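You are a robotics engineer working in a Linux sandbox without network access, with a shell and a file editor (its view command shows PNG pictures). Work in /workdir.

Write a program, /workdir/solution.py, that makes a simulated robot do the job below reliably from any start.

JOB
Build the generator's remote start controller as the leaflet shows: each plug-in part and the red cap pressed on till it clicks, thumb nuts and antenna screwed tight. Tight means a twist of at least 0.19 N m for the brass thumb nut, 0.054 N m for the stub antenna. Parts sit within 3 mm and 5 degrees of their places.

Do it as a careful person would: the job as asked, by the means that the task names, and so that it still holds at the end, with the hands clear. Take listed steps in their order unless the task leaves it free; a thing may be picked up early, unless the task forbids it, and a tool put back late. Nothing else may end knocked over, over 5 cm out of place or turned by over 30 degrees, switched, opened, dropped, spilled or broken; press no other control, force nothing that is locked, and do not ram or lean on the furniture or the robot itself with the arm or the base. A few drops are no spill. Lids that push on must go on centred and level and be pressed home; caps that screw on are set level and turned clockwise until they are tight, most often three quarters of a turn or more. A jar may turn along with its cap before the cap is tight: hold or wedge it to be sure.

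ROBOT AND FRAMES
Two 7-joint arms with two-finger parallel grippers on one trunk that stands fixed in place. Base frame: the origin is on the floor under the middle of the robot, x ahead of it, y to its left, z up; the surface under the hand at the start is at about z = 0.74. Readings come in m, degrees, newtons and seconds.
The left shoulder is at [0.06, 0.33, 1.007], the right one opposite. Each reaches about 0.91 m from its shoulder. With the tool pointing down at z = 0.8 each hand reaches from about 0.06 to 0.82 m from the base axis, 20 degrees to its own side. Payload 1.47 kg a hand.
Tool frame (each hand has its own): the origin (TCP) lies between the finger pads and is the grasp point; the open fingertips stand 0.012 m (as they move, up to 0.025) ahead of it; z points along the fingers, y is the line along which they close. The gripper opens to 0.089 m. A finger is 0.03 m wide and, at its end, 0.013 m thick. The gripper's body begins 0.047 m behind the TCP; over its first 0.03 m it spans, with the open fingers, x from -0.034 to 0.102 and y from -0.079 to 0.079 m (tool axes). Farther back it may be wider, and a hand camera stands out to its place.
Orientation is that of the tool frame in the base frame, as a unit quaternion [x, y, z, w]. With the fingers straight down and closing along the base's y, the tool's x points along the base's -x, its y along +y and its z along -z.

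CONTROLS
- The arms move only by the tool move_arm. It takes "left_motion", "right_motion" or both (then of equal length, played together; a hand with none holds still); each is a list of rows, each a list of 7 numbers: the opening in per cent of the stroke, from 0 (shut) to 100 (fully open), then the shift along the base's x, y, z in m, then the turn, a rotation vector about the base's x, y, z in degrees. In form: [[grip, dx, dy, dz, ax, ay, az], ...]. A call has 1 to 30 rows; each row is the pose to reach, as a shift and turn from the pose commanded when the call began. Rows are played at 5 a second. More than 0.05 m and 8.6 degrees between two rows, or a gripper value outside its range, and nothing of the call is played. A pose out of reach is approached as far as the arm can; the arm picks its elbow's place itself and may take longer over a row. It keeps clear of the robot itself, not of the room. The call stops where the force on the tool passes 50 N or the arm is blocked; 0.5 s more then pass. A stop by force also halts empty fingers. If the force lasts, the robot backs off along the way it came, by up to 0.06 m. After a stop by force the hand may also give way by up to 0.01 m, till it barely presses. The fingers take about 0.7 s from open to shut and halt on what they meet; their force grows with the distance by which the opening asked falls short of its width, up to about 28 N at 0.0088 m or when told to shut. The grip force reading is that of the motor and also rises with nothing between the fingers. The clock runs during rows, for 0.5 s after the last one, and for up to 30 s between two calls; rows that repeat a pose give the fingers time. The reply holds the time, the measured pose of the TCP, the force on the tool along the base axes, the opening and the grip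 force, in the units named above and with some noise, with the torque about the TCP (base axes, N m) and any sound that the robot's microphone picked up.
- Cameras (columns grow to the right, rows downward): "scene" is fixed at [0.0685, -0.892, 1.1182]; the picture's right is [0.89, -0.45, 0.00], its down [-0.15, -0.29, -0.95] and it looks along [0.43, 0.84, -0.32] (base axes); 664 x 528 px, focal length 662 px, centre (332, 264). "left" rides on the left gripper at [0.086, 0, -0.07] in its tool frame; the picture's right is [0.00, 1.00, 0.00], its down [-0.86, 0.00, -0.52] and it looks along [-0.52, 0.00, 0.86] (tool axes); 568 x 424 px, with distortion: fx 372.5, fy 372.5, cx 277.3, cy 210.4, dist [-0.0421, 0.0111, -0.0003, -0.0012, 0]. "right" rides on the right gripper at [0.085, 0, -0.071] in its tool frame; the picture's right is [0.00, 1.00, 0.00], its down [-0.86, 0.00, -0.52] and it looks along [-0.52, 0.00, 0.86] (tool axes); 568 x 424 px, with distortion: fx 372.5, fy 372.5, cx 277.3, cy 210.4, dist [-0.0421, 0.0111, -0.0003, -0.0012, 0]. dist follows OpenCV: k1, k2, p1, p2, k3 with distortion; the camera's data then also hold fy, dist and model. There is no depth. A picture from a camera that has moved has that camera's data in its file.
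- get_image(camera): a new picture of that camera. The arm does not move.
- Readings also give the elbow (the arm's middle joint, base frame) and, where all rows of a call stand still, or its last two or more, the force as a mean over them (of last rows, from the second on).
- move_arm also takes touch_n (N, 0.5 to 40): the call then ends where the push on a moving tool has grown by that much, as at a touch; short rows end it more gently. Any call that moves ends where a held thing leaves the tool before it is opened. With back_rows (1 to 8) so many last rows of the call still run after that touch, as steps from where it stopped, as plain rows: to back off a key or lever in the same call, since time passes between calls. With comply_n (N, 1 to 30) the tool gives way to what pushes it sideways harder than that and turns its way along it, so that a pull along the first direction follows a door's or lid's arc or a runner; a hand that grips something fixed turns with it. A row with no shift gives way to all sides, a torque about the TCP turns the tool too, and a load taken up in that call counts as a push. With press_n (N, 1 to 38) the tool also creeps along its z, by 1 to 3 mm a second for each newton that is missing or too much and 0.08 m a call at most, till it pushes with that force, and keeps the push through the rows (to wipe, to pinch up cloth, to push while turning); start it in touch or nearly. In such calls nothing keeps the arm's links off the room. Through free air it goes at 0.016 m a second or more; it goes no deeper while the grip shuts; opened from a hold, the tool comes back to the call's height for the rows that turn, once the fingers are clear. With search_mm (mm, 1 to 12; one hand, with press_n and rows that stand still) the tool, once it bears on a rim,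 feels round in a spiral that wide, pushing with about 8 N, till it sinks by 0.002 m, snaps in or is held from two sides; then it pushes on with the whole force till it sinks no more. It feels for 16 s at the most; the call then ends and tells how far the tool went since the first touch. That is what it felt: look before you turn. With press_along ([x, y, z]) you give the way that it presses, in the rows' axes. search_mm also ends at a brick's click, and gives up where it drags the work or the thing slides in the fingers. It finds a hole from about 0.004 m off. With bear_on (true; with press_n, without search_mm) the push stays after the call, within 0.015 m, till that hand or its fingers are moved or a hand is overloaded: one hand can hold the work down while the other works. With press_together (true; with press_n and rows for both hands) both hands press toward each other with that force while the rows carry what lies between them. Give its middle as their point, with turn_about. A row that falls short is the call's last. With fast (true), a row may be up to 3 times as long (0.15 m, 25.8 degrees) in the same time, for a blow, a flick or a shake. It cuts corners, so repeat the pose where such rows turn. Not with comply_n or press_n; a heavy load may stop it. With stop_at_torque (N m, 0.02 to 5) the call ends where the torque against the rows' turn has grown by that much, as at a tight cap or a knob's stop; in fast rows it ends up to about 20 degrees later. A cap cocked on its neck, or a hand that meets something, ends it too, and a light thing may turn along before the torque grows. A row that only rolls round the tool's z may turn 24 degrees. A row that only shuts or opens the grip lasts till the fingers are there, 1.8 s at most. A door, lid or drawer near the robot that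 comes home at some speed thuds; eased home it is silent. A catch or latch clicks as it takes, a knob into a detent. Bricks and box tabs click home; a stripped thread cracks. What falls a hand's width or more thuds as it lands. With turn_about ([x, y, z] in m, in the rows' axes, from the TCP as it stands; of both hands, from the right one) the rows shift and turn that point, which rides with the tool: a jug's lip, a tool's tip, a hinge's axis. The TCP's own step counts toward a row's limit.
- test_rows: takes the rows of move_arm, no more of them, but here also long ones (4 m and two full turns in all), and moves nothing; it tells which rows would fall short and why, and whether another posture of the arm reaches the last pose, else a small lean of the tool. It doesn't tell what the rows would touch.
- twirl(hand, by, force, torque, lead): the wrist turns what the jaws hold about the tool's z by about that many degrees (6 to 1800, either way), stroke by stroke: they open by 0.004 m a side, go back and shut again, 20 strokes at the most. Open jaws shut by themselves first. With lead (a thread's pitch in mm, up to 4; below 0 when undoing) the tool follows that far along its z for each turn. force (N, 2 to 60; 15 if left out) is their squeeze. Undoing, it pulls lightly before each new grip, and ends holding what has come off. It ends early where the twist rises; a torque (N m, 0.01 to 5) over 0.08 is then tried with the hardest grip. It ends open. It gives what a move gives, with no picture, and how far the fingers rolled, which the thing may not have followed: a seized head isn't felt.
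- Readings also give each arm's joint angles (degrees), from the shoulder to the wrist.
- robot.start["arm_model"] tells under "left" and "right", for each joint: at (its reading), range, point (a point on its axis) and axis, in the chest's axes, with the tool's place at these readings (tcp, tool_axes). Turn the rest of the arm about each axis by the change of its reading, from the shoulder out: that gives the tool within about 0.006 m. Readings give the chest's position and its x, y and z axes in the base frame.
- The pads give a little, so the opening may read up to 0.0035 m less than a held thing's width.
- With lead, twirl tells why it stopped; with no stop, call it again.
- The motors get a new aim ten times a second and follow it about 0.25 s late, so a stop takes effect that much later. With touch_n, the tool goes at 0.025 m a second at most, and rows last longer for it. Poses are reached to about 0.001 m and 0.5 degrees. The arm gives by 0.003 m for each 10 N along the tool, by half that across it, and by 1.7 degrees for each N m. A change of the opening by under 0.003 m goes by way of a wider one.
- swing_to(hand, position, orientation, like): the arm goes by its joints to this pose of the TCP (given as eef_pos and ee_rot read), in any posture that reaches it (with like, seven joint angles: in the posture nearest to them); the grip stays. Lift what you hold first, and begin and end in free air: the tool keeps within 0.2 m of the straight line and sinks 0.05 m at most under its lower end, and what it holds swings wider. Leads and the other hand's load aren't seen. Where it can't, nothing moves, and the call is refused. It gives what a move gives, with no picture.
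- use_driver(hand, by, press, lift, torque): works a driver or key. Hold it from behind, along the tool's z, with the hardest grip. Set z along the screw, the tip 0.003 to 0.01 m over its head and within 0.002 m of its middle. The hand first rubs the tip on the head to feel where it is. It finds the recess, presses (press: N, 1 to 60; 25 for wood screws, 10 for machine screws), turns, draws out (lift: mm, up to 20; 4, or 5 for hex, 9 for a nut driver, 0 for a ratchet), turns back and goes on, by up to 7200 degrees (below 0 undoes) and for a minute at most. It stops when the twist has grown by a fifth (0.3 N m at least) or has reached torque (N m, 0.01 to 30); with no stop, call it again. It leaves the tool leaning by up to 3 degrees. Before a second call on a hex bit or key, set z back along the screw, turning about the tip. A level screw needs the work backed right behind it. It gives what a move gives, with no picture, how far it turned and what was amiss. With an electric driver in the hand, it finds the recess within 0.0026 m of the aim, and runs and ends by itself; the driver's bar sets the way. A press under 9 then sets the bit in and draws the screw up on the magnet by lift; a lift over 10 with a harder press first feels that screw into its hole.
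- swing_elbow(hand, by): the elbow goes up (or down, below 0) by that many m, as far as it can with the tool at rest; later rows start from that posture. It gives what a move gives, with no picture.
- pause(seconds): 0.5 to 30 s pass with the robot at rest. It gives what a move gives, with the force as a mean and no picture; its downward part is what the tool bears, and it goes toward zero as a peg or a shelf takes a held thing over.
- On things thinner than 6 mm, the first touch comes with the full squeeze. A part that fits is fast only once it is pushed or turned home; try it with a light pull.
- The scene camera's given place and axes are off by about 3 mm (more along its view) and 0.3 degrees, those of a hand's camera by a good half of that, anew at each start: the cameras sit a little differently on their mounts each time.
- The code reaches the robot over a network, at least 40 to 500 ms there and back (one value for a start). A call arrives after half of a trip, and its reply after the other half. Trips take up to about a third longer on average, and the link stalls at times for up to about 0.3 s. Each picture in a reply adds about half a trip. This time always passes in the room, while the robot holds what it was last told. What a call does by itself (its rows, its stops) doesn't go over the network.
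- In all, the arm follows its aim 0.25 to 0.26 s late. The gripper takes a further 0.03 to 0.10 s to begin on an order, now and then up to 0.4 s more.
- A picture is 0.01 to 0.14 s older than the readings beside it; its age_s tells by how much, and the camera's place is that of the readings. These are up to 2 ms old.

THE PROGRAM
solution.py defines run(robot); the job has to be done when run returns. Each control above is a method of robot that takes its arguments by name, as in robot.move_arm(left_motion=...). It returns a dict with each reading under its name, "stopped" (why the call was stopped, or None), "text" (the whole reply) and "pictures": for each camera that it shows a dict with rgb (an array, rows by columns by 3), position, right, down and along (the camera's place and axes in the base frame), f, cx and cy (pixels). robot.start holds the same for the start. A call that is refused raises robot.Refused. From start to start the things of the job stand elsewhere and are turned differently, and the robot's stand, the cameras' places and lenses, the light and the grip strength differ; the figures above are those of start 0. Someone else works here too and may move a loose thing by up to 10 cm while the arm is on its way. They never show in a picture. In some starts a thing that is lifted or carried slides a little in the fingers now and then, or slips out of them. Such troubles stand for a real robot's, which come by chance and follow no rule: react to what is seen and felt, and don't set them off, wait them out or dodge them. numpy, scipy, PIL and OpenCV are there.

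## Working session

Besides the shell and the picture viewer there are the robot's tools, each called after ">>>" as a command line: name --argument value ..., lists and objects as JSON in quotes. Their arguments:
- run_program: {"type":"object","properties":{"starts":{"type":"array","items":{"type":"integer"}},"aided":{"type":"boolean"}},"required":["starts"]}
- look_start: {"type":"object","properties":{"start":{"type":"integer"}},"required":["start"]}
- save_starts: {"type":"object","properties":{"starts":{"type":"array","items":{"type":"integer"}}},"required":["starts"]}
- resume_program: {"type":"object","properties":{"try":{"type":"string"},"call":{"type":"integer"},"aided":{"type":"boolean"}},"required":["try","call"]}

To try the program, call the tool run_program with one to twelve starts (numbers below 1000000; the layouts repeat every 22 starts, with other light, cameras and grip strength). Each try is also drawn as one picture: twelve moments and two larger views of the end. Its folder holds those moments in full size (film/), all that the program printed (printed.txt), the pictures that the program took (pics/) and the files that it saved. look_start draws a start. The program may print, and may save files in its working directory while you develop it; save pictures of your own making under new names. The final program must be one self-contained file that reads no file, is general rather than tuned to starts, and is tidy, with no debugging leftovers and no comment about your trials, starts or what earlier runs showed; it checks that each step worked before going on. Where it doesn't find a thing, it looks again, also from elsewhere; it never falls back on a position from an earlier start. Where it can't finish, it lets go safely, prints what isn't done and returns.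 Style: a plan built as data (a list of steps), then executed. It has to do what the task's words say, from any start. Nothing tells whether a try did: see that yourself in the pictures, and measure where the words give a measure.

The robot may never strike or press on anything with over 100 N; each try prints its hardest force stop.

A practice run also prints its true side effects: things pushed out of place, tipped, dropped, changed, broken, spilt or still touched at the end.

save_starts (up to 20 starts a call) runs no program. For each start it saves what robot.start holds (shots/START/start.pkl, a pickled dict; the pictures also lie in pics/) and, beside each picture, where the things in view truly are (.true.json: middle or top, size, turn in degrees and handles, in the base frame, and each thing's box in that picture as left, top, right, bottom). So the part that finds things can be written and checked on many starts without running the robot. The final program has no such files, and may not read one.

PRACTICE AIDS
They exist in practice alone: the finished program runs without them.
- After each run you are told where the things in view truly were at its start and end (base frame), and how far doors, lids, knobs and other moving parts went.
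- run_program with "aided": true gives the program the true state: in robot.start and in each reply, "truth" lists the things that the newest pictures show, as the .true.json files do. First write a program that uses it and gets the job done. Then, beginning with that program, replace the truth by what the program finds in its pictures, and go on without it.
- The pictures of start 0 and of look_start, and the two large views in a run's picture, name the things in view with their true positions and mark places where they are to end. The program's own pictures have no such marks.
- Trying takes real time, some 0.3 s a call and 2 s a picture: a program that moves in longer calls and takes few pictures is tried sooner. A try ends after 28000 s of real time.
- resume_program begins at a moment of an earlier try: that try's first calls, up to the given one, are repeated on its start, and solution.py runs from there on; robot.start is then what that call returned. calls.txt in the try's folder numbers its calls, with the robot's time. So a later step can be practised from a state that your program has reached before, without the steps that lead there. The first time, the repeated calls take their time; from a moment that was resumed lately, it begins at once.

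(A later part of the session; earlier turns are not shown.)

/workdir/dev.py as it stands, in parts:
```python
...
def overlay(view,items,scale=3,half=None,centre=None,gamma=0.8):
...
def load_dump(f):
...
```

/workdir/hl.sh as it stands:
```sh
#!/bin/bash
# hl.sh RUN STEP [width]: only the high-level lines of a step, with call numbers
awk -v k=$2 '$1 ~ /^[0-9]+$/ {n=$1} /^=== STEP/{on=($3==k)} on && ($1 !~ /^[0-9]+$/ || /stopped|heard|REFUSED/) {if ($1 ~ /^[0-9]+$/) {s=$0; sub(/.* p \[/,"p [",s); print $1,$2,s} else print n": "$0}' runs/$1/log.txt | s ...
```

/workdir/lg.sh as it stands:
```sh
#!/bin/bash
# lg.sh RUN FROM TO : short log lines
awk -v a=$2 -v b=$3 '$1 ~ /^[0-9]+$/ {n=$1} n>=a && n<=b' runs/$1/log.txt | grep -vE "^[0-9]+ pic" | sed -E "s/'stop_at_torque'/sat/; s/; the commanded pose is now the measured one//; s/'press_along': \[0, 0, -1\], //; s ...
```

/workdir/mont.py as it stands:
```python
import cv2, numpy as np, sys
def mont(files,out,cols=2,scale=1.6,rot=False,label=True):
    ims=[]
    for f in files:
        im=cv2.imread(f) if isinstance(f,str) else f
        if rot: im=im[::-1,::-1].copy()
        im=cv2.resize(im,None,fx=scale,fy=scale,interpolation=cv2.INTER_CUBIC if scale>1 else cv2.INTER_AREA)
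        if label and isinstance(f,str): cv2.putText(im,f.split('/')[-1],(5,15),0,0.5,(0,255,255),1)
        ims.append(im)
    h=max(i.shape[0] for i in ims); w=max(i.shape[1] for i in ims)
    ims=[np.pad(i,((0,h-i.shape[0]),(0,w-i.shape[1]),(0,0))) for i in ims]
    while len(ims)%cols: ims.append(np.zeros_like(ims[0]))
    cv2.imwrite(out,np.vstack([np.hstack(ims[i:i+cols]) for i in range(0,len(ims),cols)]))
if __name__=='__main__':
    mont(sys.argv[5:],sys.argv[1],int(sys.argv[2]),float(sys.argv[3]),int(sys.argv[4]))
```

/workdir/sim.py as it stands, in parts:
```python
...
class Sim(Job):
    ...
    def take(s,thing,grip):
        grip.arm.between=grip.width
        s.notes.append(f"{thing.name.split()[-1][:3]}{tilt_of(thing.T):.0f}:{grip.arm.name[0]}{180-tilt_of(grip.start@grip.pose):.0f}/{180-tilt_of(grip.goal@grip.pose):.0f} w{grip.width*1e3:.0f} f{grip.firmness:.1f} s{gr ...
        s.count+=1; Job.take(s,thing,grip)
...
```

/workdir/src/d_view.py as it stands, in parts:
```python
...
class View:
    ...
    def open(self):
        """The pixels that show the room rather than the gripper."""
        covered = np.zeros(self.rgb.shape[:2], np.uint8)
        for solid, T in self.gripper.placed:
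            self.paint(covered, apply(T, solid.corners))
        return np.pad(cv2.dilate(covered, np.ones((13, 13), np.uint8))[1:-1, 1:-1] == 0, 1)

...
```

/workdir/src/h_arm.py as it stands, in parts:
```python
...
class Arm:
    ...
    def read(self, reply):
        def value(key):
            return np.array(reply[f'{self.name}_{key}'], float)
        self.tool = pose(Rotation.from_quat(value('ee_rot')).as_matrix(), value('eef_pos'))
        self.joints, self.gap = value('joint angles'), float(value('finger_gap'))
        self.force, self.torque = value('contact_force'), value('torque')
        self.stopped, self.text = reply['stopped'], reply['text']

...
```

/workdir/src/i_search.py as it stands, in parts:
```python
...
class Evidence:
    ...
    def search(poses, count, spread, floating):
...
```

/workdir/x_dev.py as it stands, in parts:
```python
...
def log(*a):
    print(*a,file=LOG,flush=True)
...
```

```bash
cd /workdir; python3 t38.py | cut -c1-210; cat t36.py
```

```text
== board 23 searched 5 twice 0 noclick 23 far [2.9 3.4 3.5]
== nut 88 searched 55 twice 1 noclick 88 far [1.9 4.1 6.9]
141 864 0 0  H14.0[0.2,-0.2] S(-2.5,-4.4,0.2) H14.2[-1.9,-4.6] H12.6[0.1,-1.1] S(-0.6,-2.6,-8.2)ok H4.3[-0.,-4.] REL
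== fuse 86 searched 59 twice 0 noclick 11 far [2.1 4.4 8.8]
139 471 32 55  H7.9[0.8,0.3] H7.9[0.8,0.3] P15F2 P22F4 REL
146 335 52 35  H7.3[0.5,0.5] H7.3[0.5,0.5] P15F1 P22F2 REL
148 390 52 35  H8.2[1.9,0.4] H8.2[1.9,0.4] P15F6 P22F8 REL
168 1137 37 50  H11.3[1.2,-0.5] S(-8.5,2.4,-15.1)ok H-3.8[-8.2,2.8] P15F3 P22F1 REL
168 1179 3 25  H8.2[0.4,-0.7] H8.2[0.4,-0.7] P15F4 P22F8 REL
170 407 57 30  H11.2[0.3,-0.9] S(3.3,-3.2,-11.2)ok H0.4[3.3,-3.1] P15F2 P22F7 REL
172 430 37 50  H9.0[0.,0.] S(3.3,3.1,-5.6)ok H3.1[2.8,3.2] P15F2 P22F2 REL
173 357 62 25  H7.4[1.3,-0.4] H7.4[1.3,-0.4] P15F6 P22F8 REL
174 404 62 25  H7.4[1.2,0.1] H7.4[1.2,0.1] P15F6 P22F7 REL
183 345 37 50  H9.9[-0.7,0.,] S(4.0,-5.1,-10.8)ok H-0.5[3.1,-4.5] P15F6 P22F10 REL
183 424 42 45  H15.8[-0.8,2.4] S(-0.8,-0.5,-0.9) H10.5[-1.1,2.8] REC
== block 45 searched 14 twice 0 noclick 1 far [1.7 3.1 3.4]
170 525 0 0  H5.1[-0.6,-0.3] H5.1[-0.6,-0.3] P15F5 P22F9 REL
== module 44 searched 42 twice 0 noclick 1 far [1.  2.4 3. ]
147 1980 0 0  H2.4[-0.5,-0.6] H2.4[-0.5,-0.6] P15F5 P22F9 REL
== relay 89 searched 89 twice 1 noclick 7 far [1.8 3.2 5.1]
140 710 0 0  H7.3[1.1,-0.2] S(1.3,1.6,-4.6) H2.5[1.2,0.,] P15F8 P22F14 REL
142 608 0 0  H8.3[-0.,0.3] S(1.8,-1.0,-4.3)ok H4.2[1.8,-0.7] P15F9 P22F13 REL
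150 706 53 0  H7.6[-0.5,0.1] S(0.2,-0.9,-3.0)ok H4.4[-0.6,-0.1] P15F8 P22F14 REL
170 933 5 5  H7.0[1.2,1.4] S(1.5,2.4,-4.6) H2.5[1.7,1.9] P15F7 P22F12 REL
170 1047 0 0  H13.7[0.9,4.6] S(-1.5,-3.4,0.1)ok H13.8[0.,1.9] H14.8[0.1,3.2] S(0.4,-0.3,-2.5) H12.5[0.8,2.2] H12.2[0.8,1.3] S(-1.6,-1.4,0.3)ok H12.6[0.,0.7] REC
172 1284 52 0  H8.6[-0.6,0.6] S(-1.0,-4.8,-7.0) H2.3[-0.9,-1.1] P15F8 P22F12 REL
173 805 55 15  H7.9[0.1,0.,] S(4.1,-3.0,-3.1)ok H4.8[3.8,-2.1] P15F5 P22F9 REL
== cover 25 searched 5 twice 2 noclick 25 far [3.7 4.9 5.7]
140 944 5 5  H17.6[0.6,0.3] S(2.5,-4.6,-8.9)ok H8.9[4.3,1.7] H17.2[0.7,1.6] S(2.7,-5.0,-8.1)ok H9.2[4.4,1.4] H18.3[0.,0.4] S(2.6,-4.1,-8.2)ok H8.9[5.5,1.8] REC
143 817 20 20  H18.0[-0.4,1.3] S(-1.2,3.0,-9.0)ok H9.5[-0.,-3.9] H14.6[0.5,-0.7] S(0.6,-3.8,-5.5)ok H8.2[0.1,-0.7] H13.4[-0.2,-1.,] S(0.6,-3.4,-5.3)ok H8.1[1.4,-1.5] REC
== cap 22 searched 15 twice 0 noclick 1 far [1.2 2.6 3.3]
140 1418 0 0  H1.5[0.7,-0.1] H1.5[0.7,-0.1] P15F5 P22F9 REL
== antenna 21 searched 9 twice 0 noclick 21 far [2.1 2.7 3. ]
from dev import *
pat=sys.argv[1]; res=[]
for f,e,tt,tp,g,tc in pickle.load(open(f'/tmp/rows_{pat}.pkl','rb')):
    d=load_dump(f); k=d['kind']; T=d['T']; v=d['views'][0]; ev=Evidence(v,d['things'],True)
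    up=T[:3,:3]@d['source'][2,:3]; cl=d['tool'][:3,1]
    fit=locate_held(k.shape,T,ev,cl,up)
    drops=np.array([shift(z=-x)@T for x in np.arange(0,6.1,0.5)*MM]); m=full_merit([ev],k.shape,drops,1); P=drops[m.argmax()]; a=assess(k.shape,P,[ev])
    m2=full_merit([ev],k.shape,np.array([fit.T,P]),2)
    c=apply(fit.T,k.shape.middle); e2=(c-tc)*1e3
    res.append((f,e,e2,tt,float(tilt_of(fit.T)),fit.merit-a.merit,m2[0]-m2[1],fit.support,a.support,fit.area,g,(T[2,3]-P[2,3])*1e3))
pickle.dump(res,open(f'/tmp/res_{pat}.pkl','wb'))
E,E2=np.array([r[1] for r in res]),np.array([r[2] for r in res])
print(pat,'prior rms',np.sqrt((E**2).mean(0)),'fit rms',np.sqrt((E2**2).mean(0)),'tilt prior',np.sqrt(np.mean([r[3]**2 for r in res])).round(1),'fit>=',np.sqrt(np.mean([(r[3]-r[4])**2 for r in res])).round(1))
for f,e,e2,tt,tf,gain,gain2,s,s0,area,g,drop in res:
    if tt>3 or tf>4 or np.abs(e[:2]).max()>1.7 or np.abs(e2[:2]).max()>1.7: print(f[14:17],f[-13:-9],g[0],e.round(1),e2.round(1),f'{tt}/{tf:.0f} gain {gain:.0f} {gain2:.0f} sup {s:.2f} {s0:.2f} A{area:.0f} drop {drop:.1f}')
```

```bash
cd /workdir; ./lg.sh 029_start173 357 400 200 | grep -vE "^[0-9]+ swing" | head -40; echo; ./lg.sh 029_start174 410 445 200 | grep -vE "^[0-9]+ swing"| head -36
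```

```text
INSPECT yellow blade fuse at [520 -325.0 764.0] tilt 86.9 moved 2.0 support 0.63 cpu 5 TRUTH d [0.1 0.4 -0.2] tilt 87/87 yaw 100/100
TAKE yellow blade fuse right tilt 62 25 firm 0.67 slack 0.006 width 0.029 goal [544.1 58.42 784.2] 0
358 mv r 1136.2 {n: 1 to: [46 0 0 0 0 0 0.0]} p [509.3 -347.9 853.7] F [-0.4 -0.7 0.1] T [-0.01 -0.01 -0.02] g 40.4 0.0
360 mv r 1143.3 {n: 1 to: [46 0.1 -0.4 -12.0 0.2 -0.1 -0.1]} p [525.4 -350.8 821.9] F [-0.2 -0.5 -1.0] T [-0.03 0.02 0.02] g 40.4 0.0
THERE True 802 2.0 0.34 TRUTH d [0.1 0.4 -0.2] tilt 87/87 yaw 100/100
362 mv r 1145.7 {n: 2 to: [46 -0.6 0.7 -24.1 -0.1 0.1 -0.0]} p [525.7 -351.1 798.5] F [-1.1 -1.0 -0.3] T [0.01 -0.02 0.01] g 40.4 0.0
363 mv r 1146.8 {n: 1 to: [46 -0.9 0.3 -0.6 -0.2 0.1 -0.1]} p [524.3 -350.9 798.0] F [-0.2 0.1 -0.3] T [0 -0.01 -0.03] g 40.4 0.0
364 mv r 1148.2 {touch_n: 5 n: 3 to: [46 0.5 0.1 -10.8 0.1 0 0.2]} p [524.0 -349.4 786.4] F [-0.1 -0.1 -0.7] T [0.01 0.04 -0.01] g 40.4 0.0
365 mv r 1149.5 {n: 1 to: [0 0 0 0 0 0 0.0]} p [524.1 -349.4 786.6] F [0.4 -0.1 -0.7] T [-0.01 -0.02 0.0] g 29.2 27.6
366 mv r 1152.1 {touch_n: 15 n: 2 to: [0 0 0 45.0 0 0 0.0]} p [523.7 -350.1 831.3] F [0.1 -0.2 0.0] T [0.01 0.05 0.01] g 29.2 27.7
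368 mv r 1154.2 {n: 3 to: [0 12.0 31.1 -1.8 -9.1 18.1 -8.3]} p [536.1 -319.8 829.0] F [-0.4 -0.5 0.3] T [0 0.01 0.01] g 29.2 27.8
369 mv r 1155.7 {n: 3 to: [0 10.4 32.5 0.3 -9.6 16.2 -9.9]} p [545.8 -288.5 829.5] F [-0.1 -0.5 -0.3] T [-0.03 -0.02 0.0] g 29.2 27.4
370 mv r 1157.2 {n: 3 to: [0 10.2 34.6 1.9 -9.8 14.0 -12.2]} p [555.6 -252.9 832.0] F [0.3 -1.1 0.3] T [0.01 0.01 0.0] g 29.2 28.0
371 mv r 1158.7 {n: 3 to: [0 8.2 34.4 3.8 -9.2 12.1 -13.0]} p [563.9 -218.1 837.2] F [-0.9 -0.2 1.2] T [-0.04 -0.03 -0.01] g 29.2 27.7
372 mv r 1160.2 {n: 3 to: [0 5.6 37.2 5.4 -8.5 10.2 -14.8]} p [569.0 -182.2 841.6] F [-0.6 -0.4 -0.3] T [0.01 0 -0.03] g 29.2 27.5
373 mv r 1161.8 {n: 3 to: [0 3.5 41.2 10.2 -7.8 8.3 -15.6]} p [573.4 -139.6 852.2] F [0.5 -0.4 -0.4] T [-0.02 -0.01 0.05] g 29.2 27.9
374 mv r 1163.2 {n: 3 to: [0 -1.4 40.6 11.3 -6.1 6.8 -16.5]} p [572.6 -100.9 863.5] F [1.2 -0.5 -0.3] T [0 0.02 0.0] g 29.2 28.2
375 mv r 1164.7 {n: 3 to: [0 -5.0 45.9 14.1 -4.2 6.0 -17.0]} p [566.1 -53.2 877.6] F [-0.8 0.2 0.1] T [0.01 -0.03 -0.01] g 29.2 27.9
376 mv r 1166.3 {n: 3 to: [0 -7.6 43.7 16.4 -2.5 5.2 -17.8]} p [559.5 -8.6 893.9] F [-0.2 -0.6 -1.0] T [0.01 0.03 0.02] g 29.2 28.2
377 mv r 1167.9 {n: 3 to: [0 -15.5 45.6 18.9 -0.8 5.1 -17.2]} p [544.2 37.1 912.7] F [0.4 0.2 0.8] T [0.01 -0.03 0.01] g 29.2 27.3
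378 mv r 1169.3 {n: 2 to: [0 -0.2 -0.1 -59.9 0.2 -0.5 0.1]} p [542.8 38.3 852.9] F [-0.3 -0.6 0.5] T [-0.01 -0.01 0.0] g 29.2 27.9
379 mv r 1170.5 {n: 2 to: [0 1.2 -1.3 -12.1 -0.2 0.2 0.2]} p [544.5 36.8 839.9] F [0.5 -0.1 -0.2] T [0.01 0.06 -0.04] g 29.2 28.2
HOLD [-1.2 0.6 0.3 0.5 -1.7 0.0] 801 1.2 0.59 TRUTH d [-0.3 1.3 -0.0] tilt 2/1 yaw -90/-90
381 mv r 1173.3 {n: 1 to: [0 -0.4 0 -9.6 -1.8 0.6 -0.2]} p [543.9 36.8 831.2] F [0.5 1.3 -0.4] T [0.01 0.04 0.04] g 29.2 27.6
382 mv r 1174.3 {n: 1 to: [0 1.1 -0.3 -0.8 0 -0.3 0.3]} p [544.7 35.6 830.3] F [0.4 0.2 -0.1] T [-0.01 -0.01 -0.01] g 29.2 28.1
383 mv r 1175.3 {n: 1 to: [0 0.3 0.9 0.1 0.2 0.2 -0.2]} p [545.7 36.3 830.3] F [-0.7 -0.3 0.3] T [0.01 -0.01 -0.01] g 29.2 27.4
384 mv r 1177.1 {touch_n: 3.5 n: 6 to: [0 -0.7 0.2 -17.1 0.1 -0.2 0.3]} p [546.2 36.2 823.6] F [1.7 0.5 -2.8] T [0 -0.04 -0.02] g 29.2 27.2 STOP5: TOUCH; 
HEIGHT 7.4 off [ 1.3 -0.4]
HEIGHT 7.4 off [ 1.3 -0.4]
385 mv r 1179.0 {press_n: 15 n: 5 to: [0 0 0 0 0 0 0.0]} p [546.5 37.5 820.0] F [-4.0 -4.0 12.6] T [0.11 0.19 0.04] g 29.2 27.6
387 mv r 1181.9 {press_n: 22 n: 5 to: [0 0 0 0 0 0 0.0]} p [547.5 40 817.0] F [-6.8 -3.9 17.5] T [0.29 0.24 0.09] g 29.6 27.8
RELEASE yellow blade fuse [546.85 62.63 784.96 1.85 0.87 -89.87]
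389 mv r 1184.5 {n: 1 to: [38 0 0 0 0 0 0.0]} p [547.4 39.9 817.6] F [0.5 -0.6 -0.2] T [0.01 -0.01 0.02] g 33.7 0.1
390 mv r 1186.0 {n: 3 to: [38 0 0 45.0 0 0 0.0]} p [546.4 39.7 862.6] F [-0.5 0.4 0.0] T [-0.01 0.03 -0.02] g 33.7 0.1
392 mv r 1193.5 {n: 1 to: [38 0 0 0 0 0 0.0]} p [527.7 46.1 881.1] F [-0.5 -0.4 -0.2] T [0 0.04 -0.01] g 33.7 0.2
395 mv r 1201.4 {n: 1 to: [38 0 0 0 0 0 0.0]} p [562.7 43.6 881.4] F [0.4 0.4 0.3] T [0.01 -0.01 0.05] g 33.7 0.1
RISE 1.5 2 983 1.5 0.33 TRUTH d [-2.9 1.4 -1.1] tilt 0/2 yaw -90/-90
PUSH
397 mv r 1205.1 {n: 1 to: [0 0 0 0 0 0 0.0]} p [562.7 43.6 881.4] F [0.1 -0.1 -0.1] T [-0.02 0.03 0.02] g 0.1 22.8
399 mv r 1210.2 {touch_n: 4 n: 10 to: [0 0.2 0.1 -39.1 0.2 -0.1 -0.1]} p [544.4 58.7 832.9] F [-0.2 -0.9 0.3] T [-0.03 -0.03 0.04] g 0.1 23.0 STOP10: TOUCH; 

410 mv r 1198.0 {n: 1 to: [46 -0.1 -0.6 -1.1 0 0.1 0.0]} p [526.0 -350.7 797.8] F [0 0.3 -0.1] T [0.01 0 0.0] g 40.8 0.0
411 mv r 1198.7 {n: 1 to: [46 0.2 -0.8 -0.1 -0.3 -0.3 -0.0]} p [526.9 -351.3 798.0] F [0.3 -1.0 0.9] T [-0.03 -0.02 -0.02] g 40.8 0.1
412 mv r 1199.9 {touch_n: 5 n: 3 to: [46 -0.7 -0.2 -10.8 0.1 0 -0.0]} p [525.9 -352.0 787.3] F [-0.4 0.4 0.7] T [-0.01 0 0.01] g 40.8 0.0
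413 mv r 1200.8 {n: 1 to: [0 0 0 0 0 0 0.0]} p [525.9 -352.0 787.3] F [-0.3 -1.0 -0.2] T [-0.03 -0.02 -0.02] g 29.7 27.6
414 mv r 1203.2 {touch_n: 15 n: 2 to: [0 0 0 45.0 0 0 0.0]} p [525.8 -352.2 831.8] F [-0.3 0.6 0.2] T [0 0.01 0.02] g 29.7 28.3
416 mv r 1204.8 {n: 3 to: [0 12.5 30.9 -1.7 -9.3 18.0 -8.4]} p [539.1 -322.5 831.1] F [0.3 -0.9 -0.4] T [-0.01 -0.05 0.0] g 29.7 27.7
417 mv r 1205.9 {n: 3 to: [0 9.9 33.4 -0.7 -9.4 15.8 -10.5]} p [548.9 -289.0 830.0] F [-0.1 0 -0.6] T [-0.01 -0.01 -0.02] g 29.7 28.2
418 mv r 1207.2 {n: 3 to: [0 9.5 33.8 2.8 -9.3 14.4 -11.5]} p [557.5 -255.1 832.3] F [0.1 0.1 -0.2] T [0.04 -0.02 0.0] g 29.7 27.3
419 mv r 1208.5 {n: 3 to: [0 8.5 35.7 5.1 -9.8 11.8 -13.2]} p [566.5 -218.8 837.9] F [0.4 -0.3 -0.3] T [0.03 -0.02 -0.01] g 29.7 28.1
420 mv r 1209.8 {n: 3 to: [0 4.8 37.2 6.5 -8.5 10.2 -14.8]} p [571.1 -180.8 844.4] F [-0.8 -0.5 0.0] T [-0.05 -0.02 0.02] g 29.7 27.9
421 mv r 1211.0 {n: 3 to: [0 2.8 39.2 9.4 -7.6 8.1 -15.8]} p [575.0 -143.1 854.1] F [0.6 -0.3 -0.6] T [0.03 -0.02 -0.01] g 29.7 27.4
422 mv r 1212.3 {n: 3 to: [0 -2.0 43.6 11.4 -5.9 7.0 -16.4]} p [572.1 -98.9 864.9] F [0.4 0.1 0.1] T [0.02 0.02 -0.01] g 29.7 28.3
423 mv r 1213.6 {n: 3 to: [0 -3.9 43.2 14.7 -4.7 6.0 -17.1]} p [568.2 -55.4 879.5] F [-0.1 1.9 -0.3] T [0.01 0 -0.01] g 29.7 27.9
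424 mv r 1214.8 {n: 3 to: [0 -9.6 45.1 16.6 -2.6 5.4 -17.3]} p [558.6 -9.3 896.8] F [-0.4 -1.3 0.4] T [0.02 0.01 -0.01] g 29.7 28.2
425 mv r 1216.0 {n: 3 to: [0 -14.7 45.2 18.0 -0.5 4.7 -17.5]} p [543.7 34.9 915.4] F [-0.2 0 -0.2] T [0 0 0.0] g 29.7 27.6
426 mv r 1217.0 {n: 2 to: [0 0.2 1.0 -60.6 -0.2 -0.1 0.1]} p [544.1 36.6 854.3] F [0.1 -0.7 -0.2] T [0 0.01 -0.04] g 29.7 27.5
427 mv r 1218.0 {n: 2 to: [0 -0.2 -0.7 -11.5 0.1 0.1 -0.1]} p [543.0 35.3 842.6] F [-0.7 0 -0.7] T [-0.02 -0.02 -0.02] g 29.7 27.7
HOLD [0.3 -0.1 0.3 0.1 -1.8 -0.1] 802 2.0 0.64 TRUTH d [-0.6 0.8 -0.0] tilt 2/0 yaw -90/-90
429 mv r 1219.8 {n: 1 to: [0 1.4 1.1 -9.7 -1.7 0.2 -0.2]} p [544.2 38.2 834.0] F [-1.2 -0.3 -0.2] T [-0.02 0 0.01] g 29.7 28.1
430 mv r 1220.5 {n: 1 to: [0 -0.4 -1.3 -0.9 0 -0.3 0.1]} p [544.5 36.2 832.4] F [1.2 -0.3 -0.2] T [0.02 0 -0.01] g 29.7 28.5
431 mv r 1221.3 {n: 1 to: [0 -0.7 0.7 0.7 -0.2 0.1 0.1]} p [544.0 36.9 832.4] F [0.5 0.6 0.2] T [0.02 0.02 0.01] g 29.7 28.1
432 mv r 1222.8 {touch_n: 3.5 n: 6 to: [0 -0.2 0 -16.5 0.2 -0.3 0.1]} p [544.8 37.0 826.3] F [0.8 0.5 -2.6] T [0.02 -0.08 -0.01] g 29.7 28.1 STOP5: TOUCH; 
HEIGHT 7.4 off [1.2 0.1]
HEIGHT 7.4 off [1.2 0.1]
433 mv r 1224.3 {press_n: 15 n: 5 to: [0 0 0 0 0 0 0.0]} p [546.0 37.7 822.5] F [-4.9 -3.1 14.1] T [0.2 0.21 0.11] g 29.7 27.8
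435 mv r 1226.6 {press_n: 22 n: 5 to: [0 0 0 0 0 0 0.0]} p [547.3 40.3 819.5] F [-6.2 -3.4 19.0] T [0.34 0.21 0.09] g 29.7 27.6
RELEASE yellow blade fuse [547.55 62.05 785.44 2.06 0.8 -89.54]
437 mv r 1228.4 {n: 1 to: [38 0 0 0 0 0 0.0]} p [547.2 40.2 819.6] F [-0.6 -0.5 0.3] T [0.03 -0.02 -0.02] g 33.5 0.1
438 mv r 1229.5 {n: 3 to: [38 0 0 45.0 0 0 0.0]} p [547.0 40.6 864.3] F [-0.1 -0.5 0.4] T [0.06 -0.03 0.0] g 33.5 0.0
440 mv r 1236.5 {n: 1 to: [38 0 0 0 0 0 0.0]} p [528.5 47.1 881.0] F [0.3 -0.4 -0.8] T [0.01 0.02 0.05] g 33.5 0.0
443 mv r 1240.1 {n: 1 to: [38 0 0 0 0 0 0.0]} p [532.7 81.0 881.3] F [0.7 -0.2 0.0] T [0.02 -0.01 -0.04] g 33.5 0.0
RISE None 2 1011 1.5 0.09 TRUTH d [-2.2 1.1 -3.6] tilt 0/3 yaw -90/-90
RECOVER the yellow blade fuse is not where it was
445 mv r 1242.5 {n: 3 to: [38 0 0 45.0 0 0 0.0]} p [532.6 81.2 926.5] F [-0.7 0.3 1.1] T [-0.01 0.01 -0.02] g 33.5 0.1
```

```bash
cd /workdir; cat > t39.py <<'E'
import re,glob,collections,numpy as np
np.set_printoptions(precision=1,suppress=True,linewidth=200)
rows=[]
for f in sorted(glob.glob('runs/02[2-9]_start*/log.txt')):
    last={};k='';push=False
    for l in open(f):
        w=l.split()
        if l.startswith('TAKE'): k=[x for x in('fuse','relay','block','module','cap','nut','antenna','board','cover') if x in l][0]; tilt=int(re.search(r'tilt \d+ (\d+)',l)[1]); push=False
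        if l.startswith('PUSH'): push=True
        if not (w and w[0].isdigit()) or ' p [' not in l: continue
        p=np.array(eval(re.search(r' p (\[.*?\])',l)[1])); F=np.array(eval(re.search(r' F (\[.*?\])',l)[1])); h=w[2]
        if 'press_n' in l and 'search' not in l and k in('fuse','relay','block','module','cap'):
            out=p[:2]-(60,330 if h=='l' else -330); R=np.linalg.norm(out); out/=R; M=np.array([out,[-out[1],out[0]]])
            n=int(re.search(r"press_n': (\d+)",l)[1])
            rows.append((k,push,n,'snap' in l,*(M@F[:2]),F[2],*(M@(p-last[h])[:2]),(p-last[h])[2],R,tilt,h=='l',f[14:17],w[0]))
        last[h]=p
for key in sorted({r[:4] for r in rows}):
    A=np.array([r[4:11] for r in rows if r[:4]==key],float); print(key,len(A),'F',A[:,:3].mean(0),A[:,:3].std(0),'d',A[:,3:6].mean(0),A[:,3:6].std(0))
A=np.array([r[4:12] for r in rows if r[2]==15 and not r[1]],float)
for lo,hi in((0,400),(400,480),(480,560),(560,640),(640,900)):
    m=(A[:,6]>lo)&(A[:,6]<=hi); print(lo,m.sum(),A[m,:6].mean(0),A[m,:6].std(0))
for r in rows:
    if r[2]>=22 and not r[3]: print(r[0],r[1],r[2],np.array(r[4:12]),r[12:])
E
python3 t39.py
```

```text
('block', False, 15, False) 1 F [-4.9  0.  14.3] [0. 0. 0.] d [ 1.3  0.  -1.2] [0. 0. 0.]
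('block', False, 15, True) 5 F [-6.5  1.2 14.9] [2.2 2.2 0.7] d [-0.   0.5 -3.9] [0.3 0.7 2.3]
('block', False, 22, False) 1 F [-9.1  0.7 22.1] [0. 0. 0.] d [ 1.6  0.9 -3. ] [0. 0. 0.]
('block', True, 20, False) 1 F [-9.5  1.8 21.1] [0. 0. 0.] d [ 1.1 -0.7 -0.3] [0. 0. 0.]
('cap', False, 15, False) 2 F [-6.7 -0.8 14.7] [1.6 0.1 0.7] d [ 0.2 -0.1 -1.1] [0.  0.1 0.9]
('cap', False, 15, True) 6 F [-7.2 -0.1 15.5] [0.9 0.8 0.7] d [-0.  -0.2 -1.3] [0.3 0.1 0.2]
('cap', False, 22, False) 1 F [-9.3  1.1 21.7] [0. 0. 0.] d [ 0.1 -0.1 -0.1] [0. 0. 0.]
('cap', False, 22, True) 1 F [-13.   -2.3  19.8] [0. 0. 0.] d [-0.9 -0.3 -3.9] [0. 0. 0.]
('fuse', False, 15, False) 41 F [-4.2 -0.2 13. ] [2.2 0.8 1.8] d [ 0.8 -0.  -3.5] [0.6 0.6 1.7]
('fuse', False, 15, True) 35 F [-4.6 -0.2 13.4] [2.2 1.1 2. ] d [ 0.4 -0.2 -3. ] [0.4 0.4 1.5]
('fuse', False, 22, False) 10 F [-5.5  0.9 19.1] [3.3 1.4 2.6] d [ 2.   0.5 -4. ] [0.9 1.1 3.8]
('fuse', False, 22, True) 30 F [-8.2  0.4 20. ] [2.2 0.9 2.1] d [ 0.6  0.4 -4.3] [0.4 0.6 1.5]
('fuse', True, 20, True) 3 F [-7.6  0.7 19. ] [1.3 0.7 1.4] d [ 0.6  1.3 -2.9] [0.2 0.4 0.9]
('module', False, 15, False) 1 F [-5.4  0.2 13.7] [0. 0. 0.] d [ 0.9 -0.3 -0.9] [0. 0. 0.]
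('module', False, 15, True) 1 F [-7.7  1.2 14.9] [0. 0. 0.] d [ 0.4  0.5 -5.7] [0. 0. 0.]
('module', False, 22, False) 1 F [-8.9  0.2 21.6] [0. 0. 0.] d [ 0.9 -0.5 -0.2] [0. 0. 0.]
('relay', False, 15, False) 52 F [-7.4 -0.6 14.1] [1.7 1.5 1.1] d [ 0.2  0.2 -1.2] [0.2 0.3 0.9]
('relay', False, 15, True) 32 F [-7.3  0.  14.1] [1.9 2.5 1.1] d [ 0.1  0.1 -1.8] [0.2 0.3 0.6]
('relay', False, 22, False) 7 F [-12.2  -1.3  22.4] [1.4 1.8 1.2] d [ 0.1  0.1 -1. ] [0.3 0.3 0.9]
('relay', False, 22, True) 45 F [-11.4  -1.1  21.4] [1.6 1.5 1.1] d [ 0.3  0.  -2. ] [0.4 0.2 1.2]
('relay', True, 20, False) 11 F [-9.7 -0.6 20.2] [1.3 1.  0.8] d [ 0.4  0.3 -0.3] [0.5 0.3 0.2]
('relay', True, 20, True) 2 F [-7.2 -0.5 19.4] [2.4 3.1 0.1] d [ 1.   0.9 -1.6] [1.  2.3 0.4]
('relay', True, 35, False) 1 F [-19.5  -2.4  36.1] [0. 0. 0.] d [ 0.6  0.5 -0.7] [0. 0. 0.]
0 2 [-4.7  0.  12.7 -0.1 -0.4 -5.8] [1.  0.1 0.2 0.1 0.  1. ]
400 15 [-4.3 -0.3 13.3  0.5 -0.2 -3.4] [2.6 1.  1.7 0.4 0.4 1.9]
480 59 [-5.8 -0.3 14.1  0.3 -0.1 -2.3] [2.3 1.6 1.9 0.5 0.4 1.6]
560 89 [-6.4 -0.2 13.7  0.4  0.2 -2. ] [2.3 1.7 1.3 0.4 0.4 1.3]
640 11 [-7.1  0.1 13.7  0.3  0.3 -1.8] [2.3 1.2 1.5 0.4 0.5 1.8]
fuse False 22 [ -2.1   3.2  16.3   0.2   1.3 -14.4 558.2  55. ] (False, '139', '491')
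relay False 22 [-13.   -5.4  24.8   0.1   0.1  -0.2 571.5   0. ] (False, '140', '728')
cap False 22 [ -9.3   1.1  21.7   0.1  -0.1  -0.1 496.6   0. ] (True, '140', '1436')
relay False 22 [-13.1  -1.6  21.7  -0.2   0.1  -2.3 626.1   0. ] (False, '142', '628')
fuse False 22 [ -1.4   1.3  19.7   2.6   1.6  -2.3 609.1  35. ] (False, '146', '355')
module False 22 [ -8.9   0.2  21.6   0.9  -0.5  -0.2 598.7   0. ] (True, '147', '2002')
fuse False 22 [ -8.2   2.3  21.3   2.4   1.3  -1.9 605.8  35. ] (False, '148', '405')
relay False 22 [-14.1  -0.3  21.9  -0.1  -0.4  -0.8 568.2   0. ] (False, '150', '736')
fuse False 22 [ -1.4  -0.5  13.3   2.6  -0.6  -6.8 520.5  50. ] (False, '168', '1157')
fuse False 22 [ -8.4  -0.5  19.6   2.   -1.7  -2.4 656.5  25. ] (True, '168', '1202')
fuse False 22 [ -6.5   1.3  21.9   1.7  -0.1  -1.7 533.5  30. ] (False, '170', '428')
block False 22 [ -9.1   0.7  22.1   1.6   0.9  -3.  448.3   0. ] (True, '170', '546')
relay False 22 [-11.8  -1.4  20.8   0.3   0.   -0.1 606.3   5. ] (False, '170', '952')
fuse False 22 [ -1.8   1.7  19.5   3.    1.3  -3.5 573.3  50. ] (False, '172', '455')
relay False 22 [-12.3   0.7  22.4   0.2  -0.3  -0.2 563.9   0. ] (False, '172', '1316')
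fuse False 22 [ -7.8   1.   17.5   2.4   1.3  -2.9 612.   25. ] (False, '173', '387')
relay False 22 [ -9.5  -0.6  23.    0.1   0.6  -1.1 608.9  15. ] (False, '173', '829')
relay True 35 [-19.5  -2.4  36.1   0.6   0.5  -0.7 593.4  15. ] (False, '173', '845')
fuse False 22 [ -7.    1.   19.    2.6   1.3  -3.  612.   25. ] (False, '174', '435')
fuse False 22 [-10.3  -1.8  22.4   0.3  -0.5  -1.  606.   50. ] (False, '183', '375')
relay False 22 [-11.4  -0.5  22.    0.7   0.3  -2.3 633.1   0. ] (False, '183', '1780')
```

```bash
cd /workdir; cat om.py; ./lg.sh 029_start173 399 404 200; ./hl.sh 029_start174 3 | tail -22; python3 - <<'E'
from dev import *
ims=[]
for f in ['runs/029_start173/d_0396_rise.pkl','runs/029_start174/d_0444_rise.pkl']:
    d=load_dump(f)
    for v in d['views']: ims.append(overlay(v,[(d['kind'].shape,d['T'])],4,60))
cv2.imwrite('v/a.jpg',np.vstack([np.hstack(ims[:2]),np.hstack(ims[2:])]))
E
```

```text
import sys,glob,cv2,numpy as np
ims=[]
for p in sys.argv[1:]:
    run,pat=p.split(':')
    for f in sorted(glob.glob(f'runs/*{run}/o_{pat}*.jpg'),key=lambda f:int(f.split('o_')[-1].split('_')[0]))[:8]:
        im=cv2.imread(f); s=300/max(im.shape[:2]); im=cv2.resize(im,None,fx=s,fy=s,interpolation=cv2.INTER_AREA)
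        o=np.zeros((300,300,3),np.uint8); o[:im.shape[0],:im.shape[1]]=im; cv2.putText(o,run[-3:]+' '+f.split('o_')[-1][:-4],(3,14),0,0.5,(0,255,255)); ims.append(o)
ims=ims[:16]
while len(ims)%4: ims.append(0*ims[0])
cv2.imwrite('v/a.jpg',np.vstack([np.hstack(ims[i:i+4]) for i in range(0,len(ims),4)]),[1,88])
399 mv r 1210.2 {touch_n: 4 n: 10 to: [0 0.2 0.1 -39.1 0.2 -0.1 -0.1]} p [544.4 58.7 832.9] F [-0.2 -0.9 0.3] T [-0.03 -0.03 0.04] g 0.1 23.0 STOP10: TOUCH; 
400 mv r 1212.0 {press_n: 20 n: 5 to: [0 0 0 0 0 0 0.0]} p [543.9 60.7 831.1] F [-7.7 -4.1 19.7] T [-0.2 0.2 -0.01] g 0.1 22.1 heard: snap
401 swing r 1213.1  p [543.8 60.7 831.3] F [-0.3 -0.8 -0.4] T [-0.06 0.02 0.0] g 0.1 22.8
402 mv r 1214.5 {n: 3 to: [0 0 0 45.0 0 0 0.0]} p [544.0 59.4 875.9] F [1.3 -0.2 -0.5] T [0.02 -0.04 -0.01] g 0.1 22.9
403 mv r 1216.0 {n: 1 to: [56 0 0 0 0 0 0.0]} p [544.1 59.8 875.9] F [-0.7 0.7 0.1] T [0.02 -0.01 0.03] g 49.6 0.0
SAVED s3 call 403
=== STEP 4 green blade fuse cpu 252
404 swing r 1222.9  p [393.9 -129.1 834.7] F [-0.2 -1.1 0.2] T [0.03 -0.01 0.03] g 49.6 0.1
432: HEIGHT 7.4 off [1.2 0.1]
432: HEIGHT 7.4 off [1.2 0.1]
436: RELEASE yellow fuse [547.55 62.05 785.44 2.06 0.8 -89.54]
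444: RISE None 2 1011 1.5 0.09 TRUTH d [-2.2 1.1 -3.6] tilt 0/3 yaw -90/-90
444: RECOVER the yellow fuse is not where it was
458: INSPECT yellow fuse at [546.0 56.0 803.0] tilt 168.1 moved 18.3 support 0.29 cpu 5 TRUTH d [0.1 -1.5 9.5] tilt 168/3 yaw -88/-90
458: TAKE yellow fuse left tilt 43 38 firm 0.89 slack 0.006 width 0.029 goal [497.38 335.46 747.3] 87
461: THERE True 812 0.5 0.19 TRUTH d [0.1 -1.5 9.5] tilt 168/3 yaw -88/-90
470: HOLD [-0.6 0 -0.5 -0.1 -0.4 0.1] 837 -0.9 0.3 TRUTH d [-5.8 -10.2 -0.7] tilt 87/82 yaw 52/-134
471 move_ p [495.6 332.6 768.7] F [-0.5 0.2 0.1] g 29.7 28.1 STOP17: TOUCH; 
471: RELEASE yellow fuse [497.77 336.4 745.28 -45.07 78.35 47.45]
479: INSPECT yellow fuse at [506.0 351.0 744.0] tilt 86.9 moved 21.8 support 0.63 cpu 5 TRUTH d [-0.1 -0.3 -0.4] tilt 87/87 yaw 61/-120
479: TAKE yellow fuse left tilt 52 35 firm 0.8 slack 0.006 width 0.029 goal [543.84 58.05 784.2] 0
482: THERE True 839 2.2 0.54 TRUTH d [-0.1 -0.3 -0.4] tilt 87/87 yaw 61/-120
491: HOLD [1.3 -0.6 0.2 -0.2 -0.4 -0.0] 843 1.0 0.48 TRUTH d [-0.2 -0.2 0.1] tilt 1/0 yaw -90/90
495 move_ p [543.3 36.4 827.0] F [-0.1 1.2 0.2] g 29.6 28.2 STOP4: TOUCH; 
495: HEIGHT 11.5 off [ 0.2 -0.1]
496 move_ p [544.6 35.7 815.7] F [0.8 0.5 -0.8] g 29.6 28.1 went: [-0.0003 -0.0003 -0.0082] STOP2: it sank and bears again or is held from two sides
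497: HEIGHT 1.6 off [1.7 1.3]
498 move_ p [545.0 35.2 813.1] F [-3.6 1.6 13.8] g 29.6 27.4 heard: snap
499: RELEASE yellow fuse [545.93 58.99 783.43 3.51 2.92 -89.99]
501: SAVED s3 call 501
```

View /workdir/v/a.jpg

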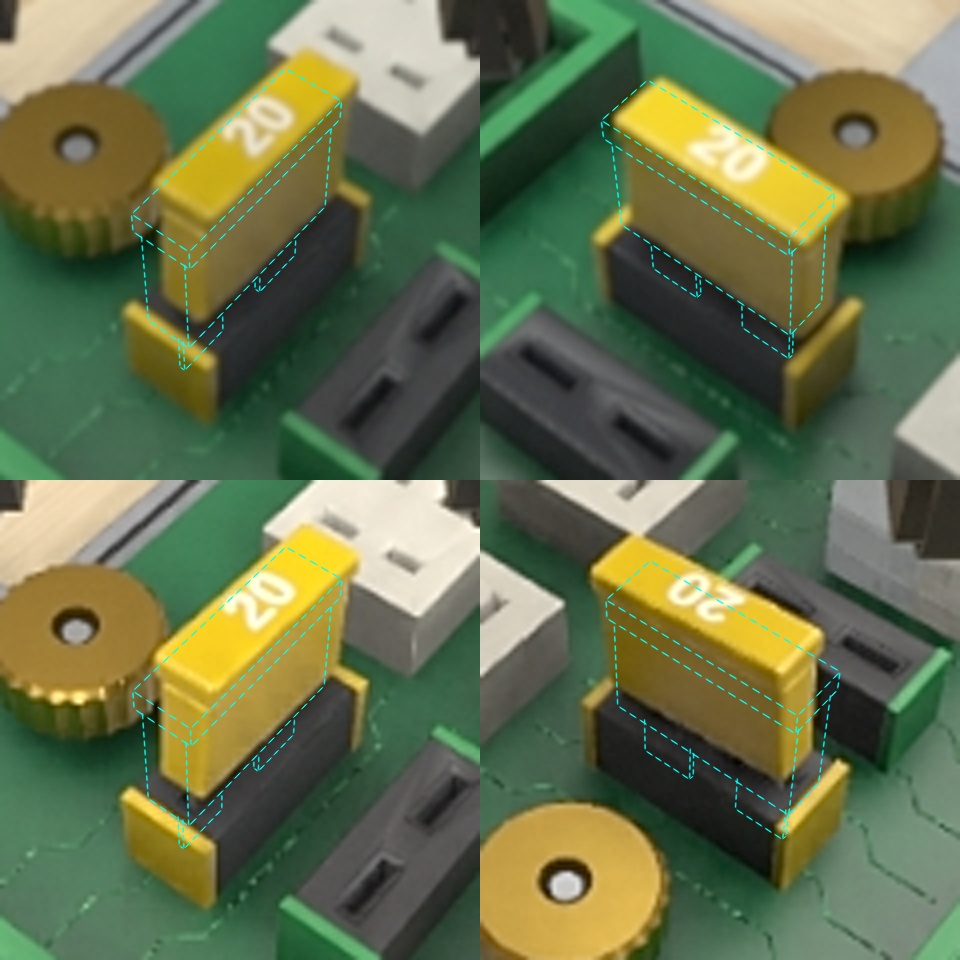

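```bash
cd /workdir; cat > t40.py <<'E'
import pickle,glob,numpy as np,sys
for d in sorted(glob.glob('runs/02[79]_start*')):
    out=[];first=last=None
    for f in sorted(glob.glob(d+'/d_*.pkl')):
        n=int(f.split('d_')[-1][:4])
        D=pickle.load(open(f,'rb'))
        if not any(t[0]=='circuit board' and t[2] for t in D['things']): continue
        for t in D['truth'] or ():
            if t['name']=='circuit board':
                c=np.r_[np.array(t['centre'][:2])*1e3,t['yaw']]
                if first is None: first=last=c
                if np.abs(c-last).max()>0.45: out.append(f"{n}:{(c-first).round(1).tolist()}"); last=c
    print(d[5:],' '.join(out)[:400])
E
python3 t40.py
```

```text
027_start146 
027_start147 299:[0.0, -1.0, 0.0]
027_start148 241:[1.0, -1.0, 0.0]
027_start149 249:[2.0, 0.0, 0.0]
027_start150 
027_start151 187:[-1.0, 0.0, 0.0]
029_start168 287:[2.0, 0.0, 0.0]
029_start169 193:[1.0, 0.0, 0.0]
029_start170 200:[1.0, 0.0, 0.0]
029_start171 221:[0.0, 0.0, -1.0]
029_start172 267:[-1.0, -1.0, 0.0]
029_start173 188:[1.0, -1.0, 0.0]
029_start174 297:[1.0, -1.0, 0.0]
029_start175 267:[1.0, 0.0, 0.0]
029_start183 212:[1.0, 0.0, 0.0]
```

```bash
cd /workdir; cat > t41.py <<'E'
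import re,glob,numpy as np
for f in sorted(glob.glob('runs/02[2-9]_start*/log.txt')):
    L=open(f).read().split('\n'); prev={}; take=None
    for i,l in enumerate(L):
        w=l.split()
        if l.startswith('TAKE'): take=l; held=False; n0=0
        if not (w and w[0].isdigit()) or ' p [' not in l: continue
        p=np.array(eval(re.search(r' p (\[.*?\])',l)[1])); g=float(re.search(r' g (-?[\d.]+)',l)[1]); h=w[2]; t=float(w[3])
        if take and "'to': [0, 0.0, 0.0, 0.0, 0.0, 0.0, 0.0]" in l and "'n': 1" in l and not held and g>3: held=True; t0=t; p0=p
        if take and held and (g<3 or 'left the' in l or 'no longer' in l):
            nxt=[x for x in L[i:i+400] if x.startswith('INSPECT') and ' '.join(take.split()[1:3]) in x][:1]
            c=np.array(eval(re.search(r'at (\[.*?\])',nxt[0])[1])) if nxt else None
            print(f[14:17],w[0],w[1],' '.join(take.split()[1:4])[:14],'from',prev[h][0].round(),'to',p.round(),'dt',round(t-prev[h][1],1),'found',c, re.sub(r'.* g -?[\d.]+ [\d.]+','',l)[:50]); take=None
        if l.startswith('RELEASE'): take=None
        prev[h]=(p,t)
        if take and held and i+1<len(L) and L[i+1].startswith('RELEASE'): take=None
E
python3 t41.py | sed -E 's/\. +/ /g; s/\.\]/]/g; s/\[ +/[/g'
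```

```text
140 931 move_ clear cover ri from [706 -43 832] to [706 -43 876] dt 3.6 found [705 -39 785]  stopped in row 2 (right hand): the held thing lef
221 727 twirl stub antenna l from [596 -78 896] to [595 -79 894] dt 18.8 found [708 -131 746]  fingers rolled: 150.0 strokes: 2 stopped: the gri
146 117 move_ brass thumb nu from [535 77 786] to [536 77 830] dt 2.4 found [423 116 748] 
146 153 swing circuit board  from [300 -451 1039] to [477 -50 929] dt 64.7 found [544 -50 783] 
146 330 swing brass thumb nu from [300 -450 1040] to [401 -228 835] dt 641.6 found None 
146 960 swing brass thumb nu from [538 339 812] to [545 99 830] dt 4.1 found [507 136 750]  heard: thud stopped (left hand): the held thing l
147 695 swing yellow blade f from [782 -391 813] to [623 -375 829] dt 2.1 found [640 -386 764]  stopped (right hand): the held thing left the too
148 102 move_ circuit board  from [518 403 782] to [516 403 812] dt 2.3 found [517 402 755]  stopped in row 2 (left hand): the held thing left
148 568 swing blue blade fus from [743 -314 815] to [493 -32 883] dt 6.0 found [491 -12 789]  stopped (right hand): the held thing left the too
148 870 swing red timer modu from [518 339 814] to [522 342 802] dt 5.7 found [563 360 751]  stopped (left hand): the held thing left the tool
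148 952 swing red timer modu from [522 341 809] to [520 340 801] dt 4.2 found [455 254 751]  stopped (left hand): the held thing left the tool
149 205 twirl brass thumb nu from [344 88 801] to [346 88 810] dt 12.0 found [596 310 748]  stops so far: 1, the hardest at 50 N stopped: the
151 393 move_ green blade fu from [419 -129 766] to [418 -129 811] dt 2.7 found [420 -116 744]  stopped in row 2 (right hand): the held thing lef
151 462 move_ green blade fu from [418 -95 811] to [417 -95 841] dt 1.0 found None 
168 1304 move_ orange termina from [496 -30 837] to [497 -29 828] dt 1.9 found [498 -26 797]  heard: snap stopped in row 5 (right hand): TOUCH;
168 1399 swing orange termina from [546 347 815] to [550 353 804] dt 4.2 found [566 321 751]  stopped (left hand): the held thing left the tool
168 1458 swing orange termina from [310 -550 1040] to [740 -322 842] dt 202.7 found None 
168 1880 swing brass thumb nu from [481 200 844] to [531 113 877] dt 2.3 found [492 185 748]  heard: thud stopped (right hand): the held thing 
169 923 swing brass thumb nu from [726 228 983] to [664 -17 919] dt 4.1 found [694 70 747]  heard: thud stopped (left hand): the held thing l
170 602 swing blue wireless  from [705 -326 820] to [450 27 860] dt 2.6 found [708 -199 751]  stopped (right hand): the held thing left the too
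170 1189 swing cube relay lef from [517 342 824] to [548 51 906] dt 3.7 found [561 183 772]  stopped (left hand): the held thing left the tool
171 89 move_ brass thumb nu from [448 -67 831] to [449 -67 832] dt 1.3 found [597 310 747]  stopped in row 1 (right hand): the held thing lef
171 298 swing brass thumb nu from [310 -550 1040] to [93 -182 873] dt 686.3 found None 
171 677 swing green terminal from [505 -440 819] to [366 15 894] dt 3.3 found [493 -240 747]  stops so far: 1 stopped (right hand): the held th
172 356 twirl brass thumb nu from [544 -137 800] to [546 -138 810] dt 22.8 found None  fingers rolled: 13.0 strokes: 1 stopped: the grip
174 125 swing blue wireless  from [483 -128 830] to [599 -396 828] dt 3.9 found None  stopped (right hand): the held thing left the too
174 159 swing circuit board  from [310 -550 1040] to [477 -5 929] dt 44.5 found [544 0 783] 
174 292 swing brass thumb nu from [309 -550 1040] to [504 -314 853] dt 415.4 found [521 -326 768] 
183 465 swing green blade fu from [311 551 1041] to [374 520 1026] dt 2.0 found None  heard: thud stopped (left hand): the held thing l
183 992 swing blue blade fus from [731 -240 843] to [545 -83 912] dt 3.5 found None  stopped (right hand): the held thing left the too
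183 1850 swing cube relay rig from [511 -317 867] to [492 -394 821] dt 1.9 found [522 -328 771]  stopped (right hand): the held thing left the too
183 1959 swing brass thumb nu from [678 46 824] to [510 341 802] dt 2.8 found [640 186 756]  stopped (left hand): the held thing left the tool
183 1982 move_ brass thumb nu from [640 185 782] to [641 183 815] dt 2.2 found [641 186 758]  stopped in row 2 (right hand): the held thing lef
183 2110 swing brass thumb nu from [508 -308 849] to [454 -339 820] dt 2.4 found [480 -344 770]  stopped (right hand): the held thing left the too
```

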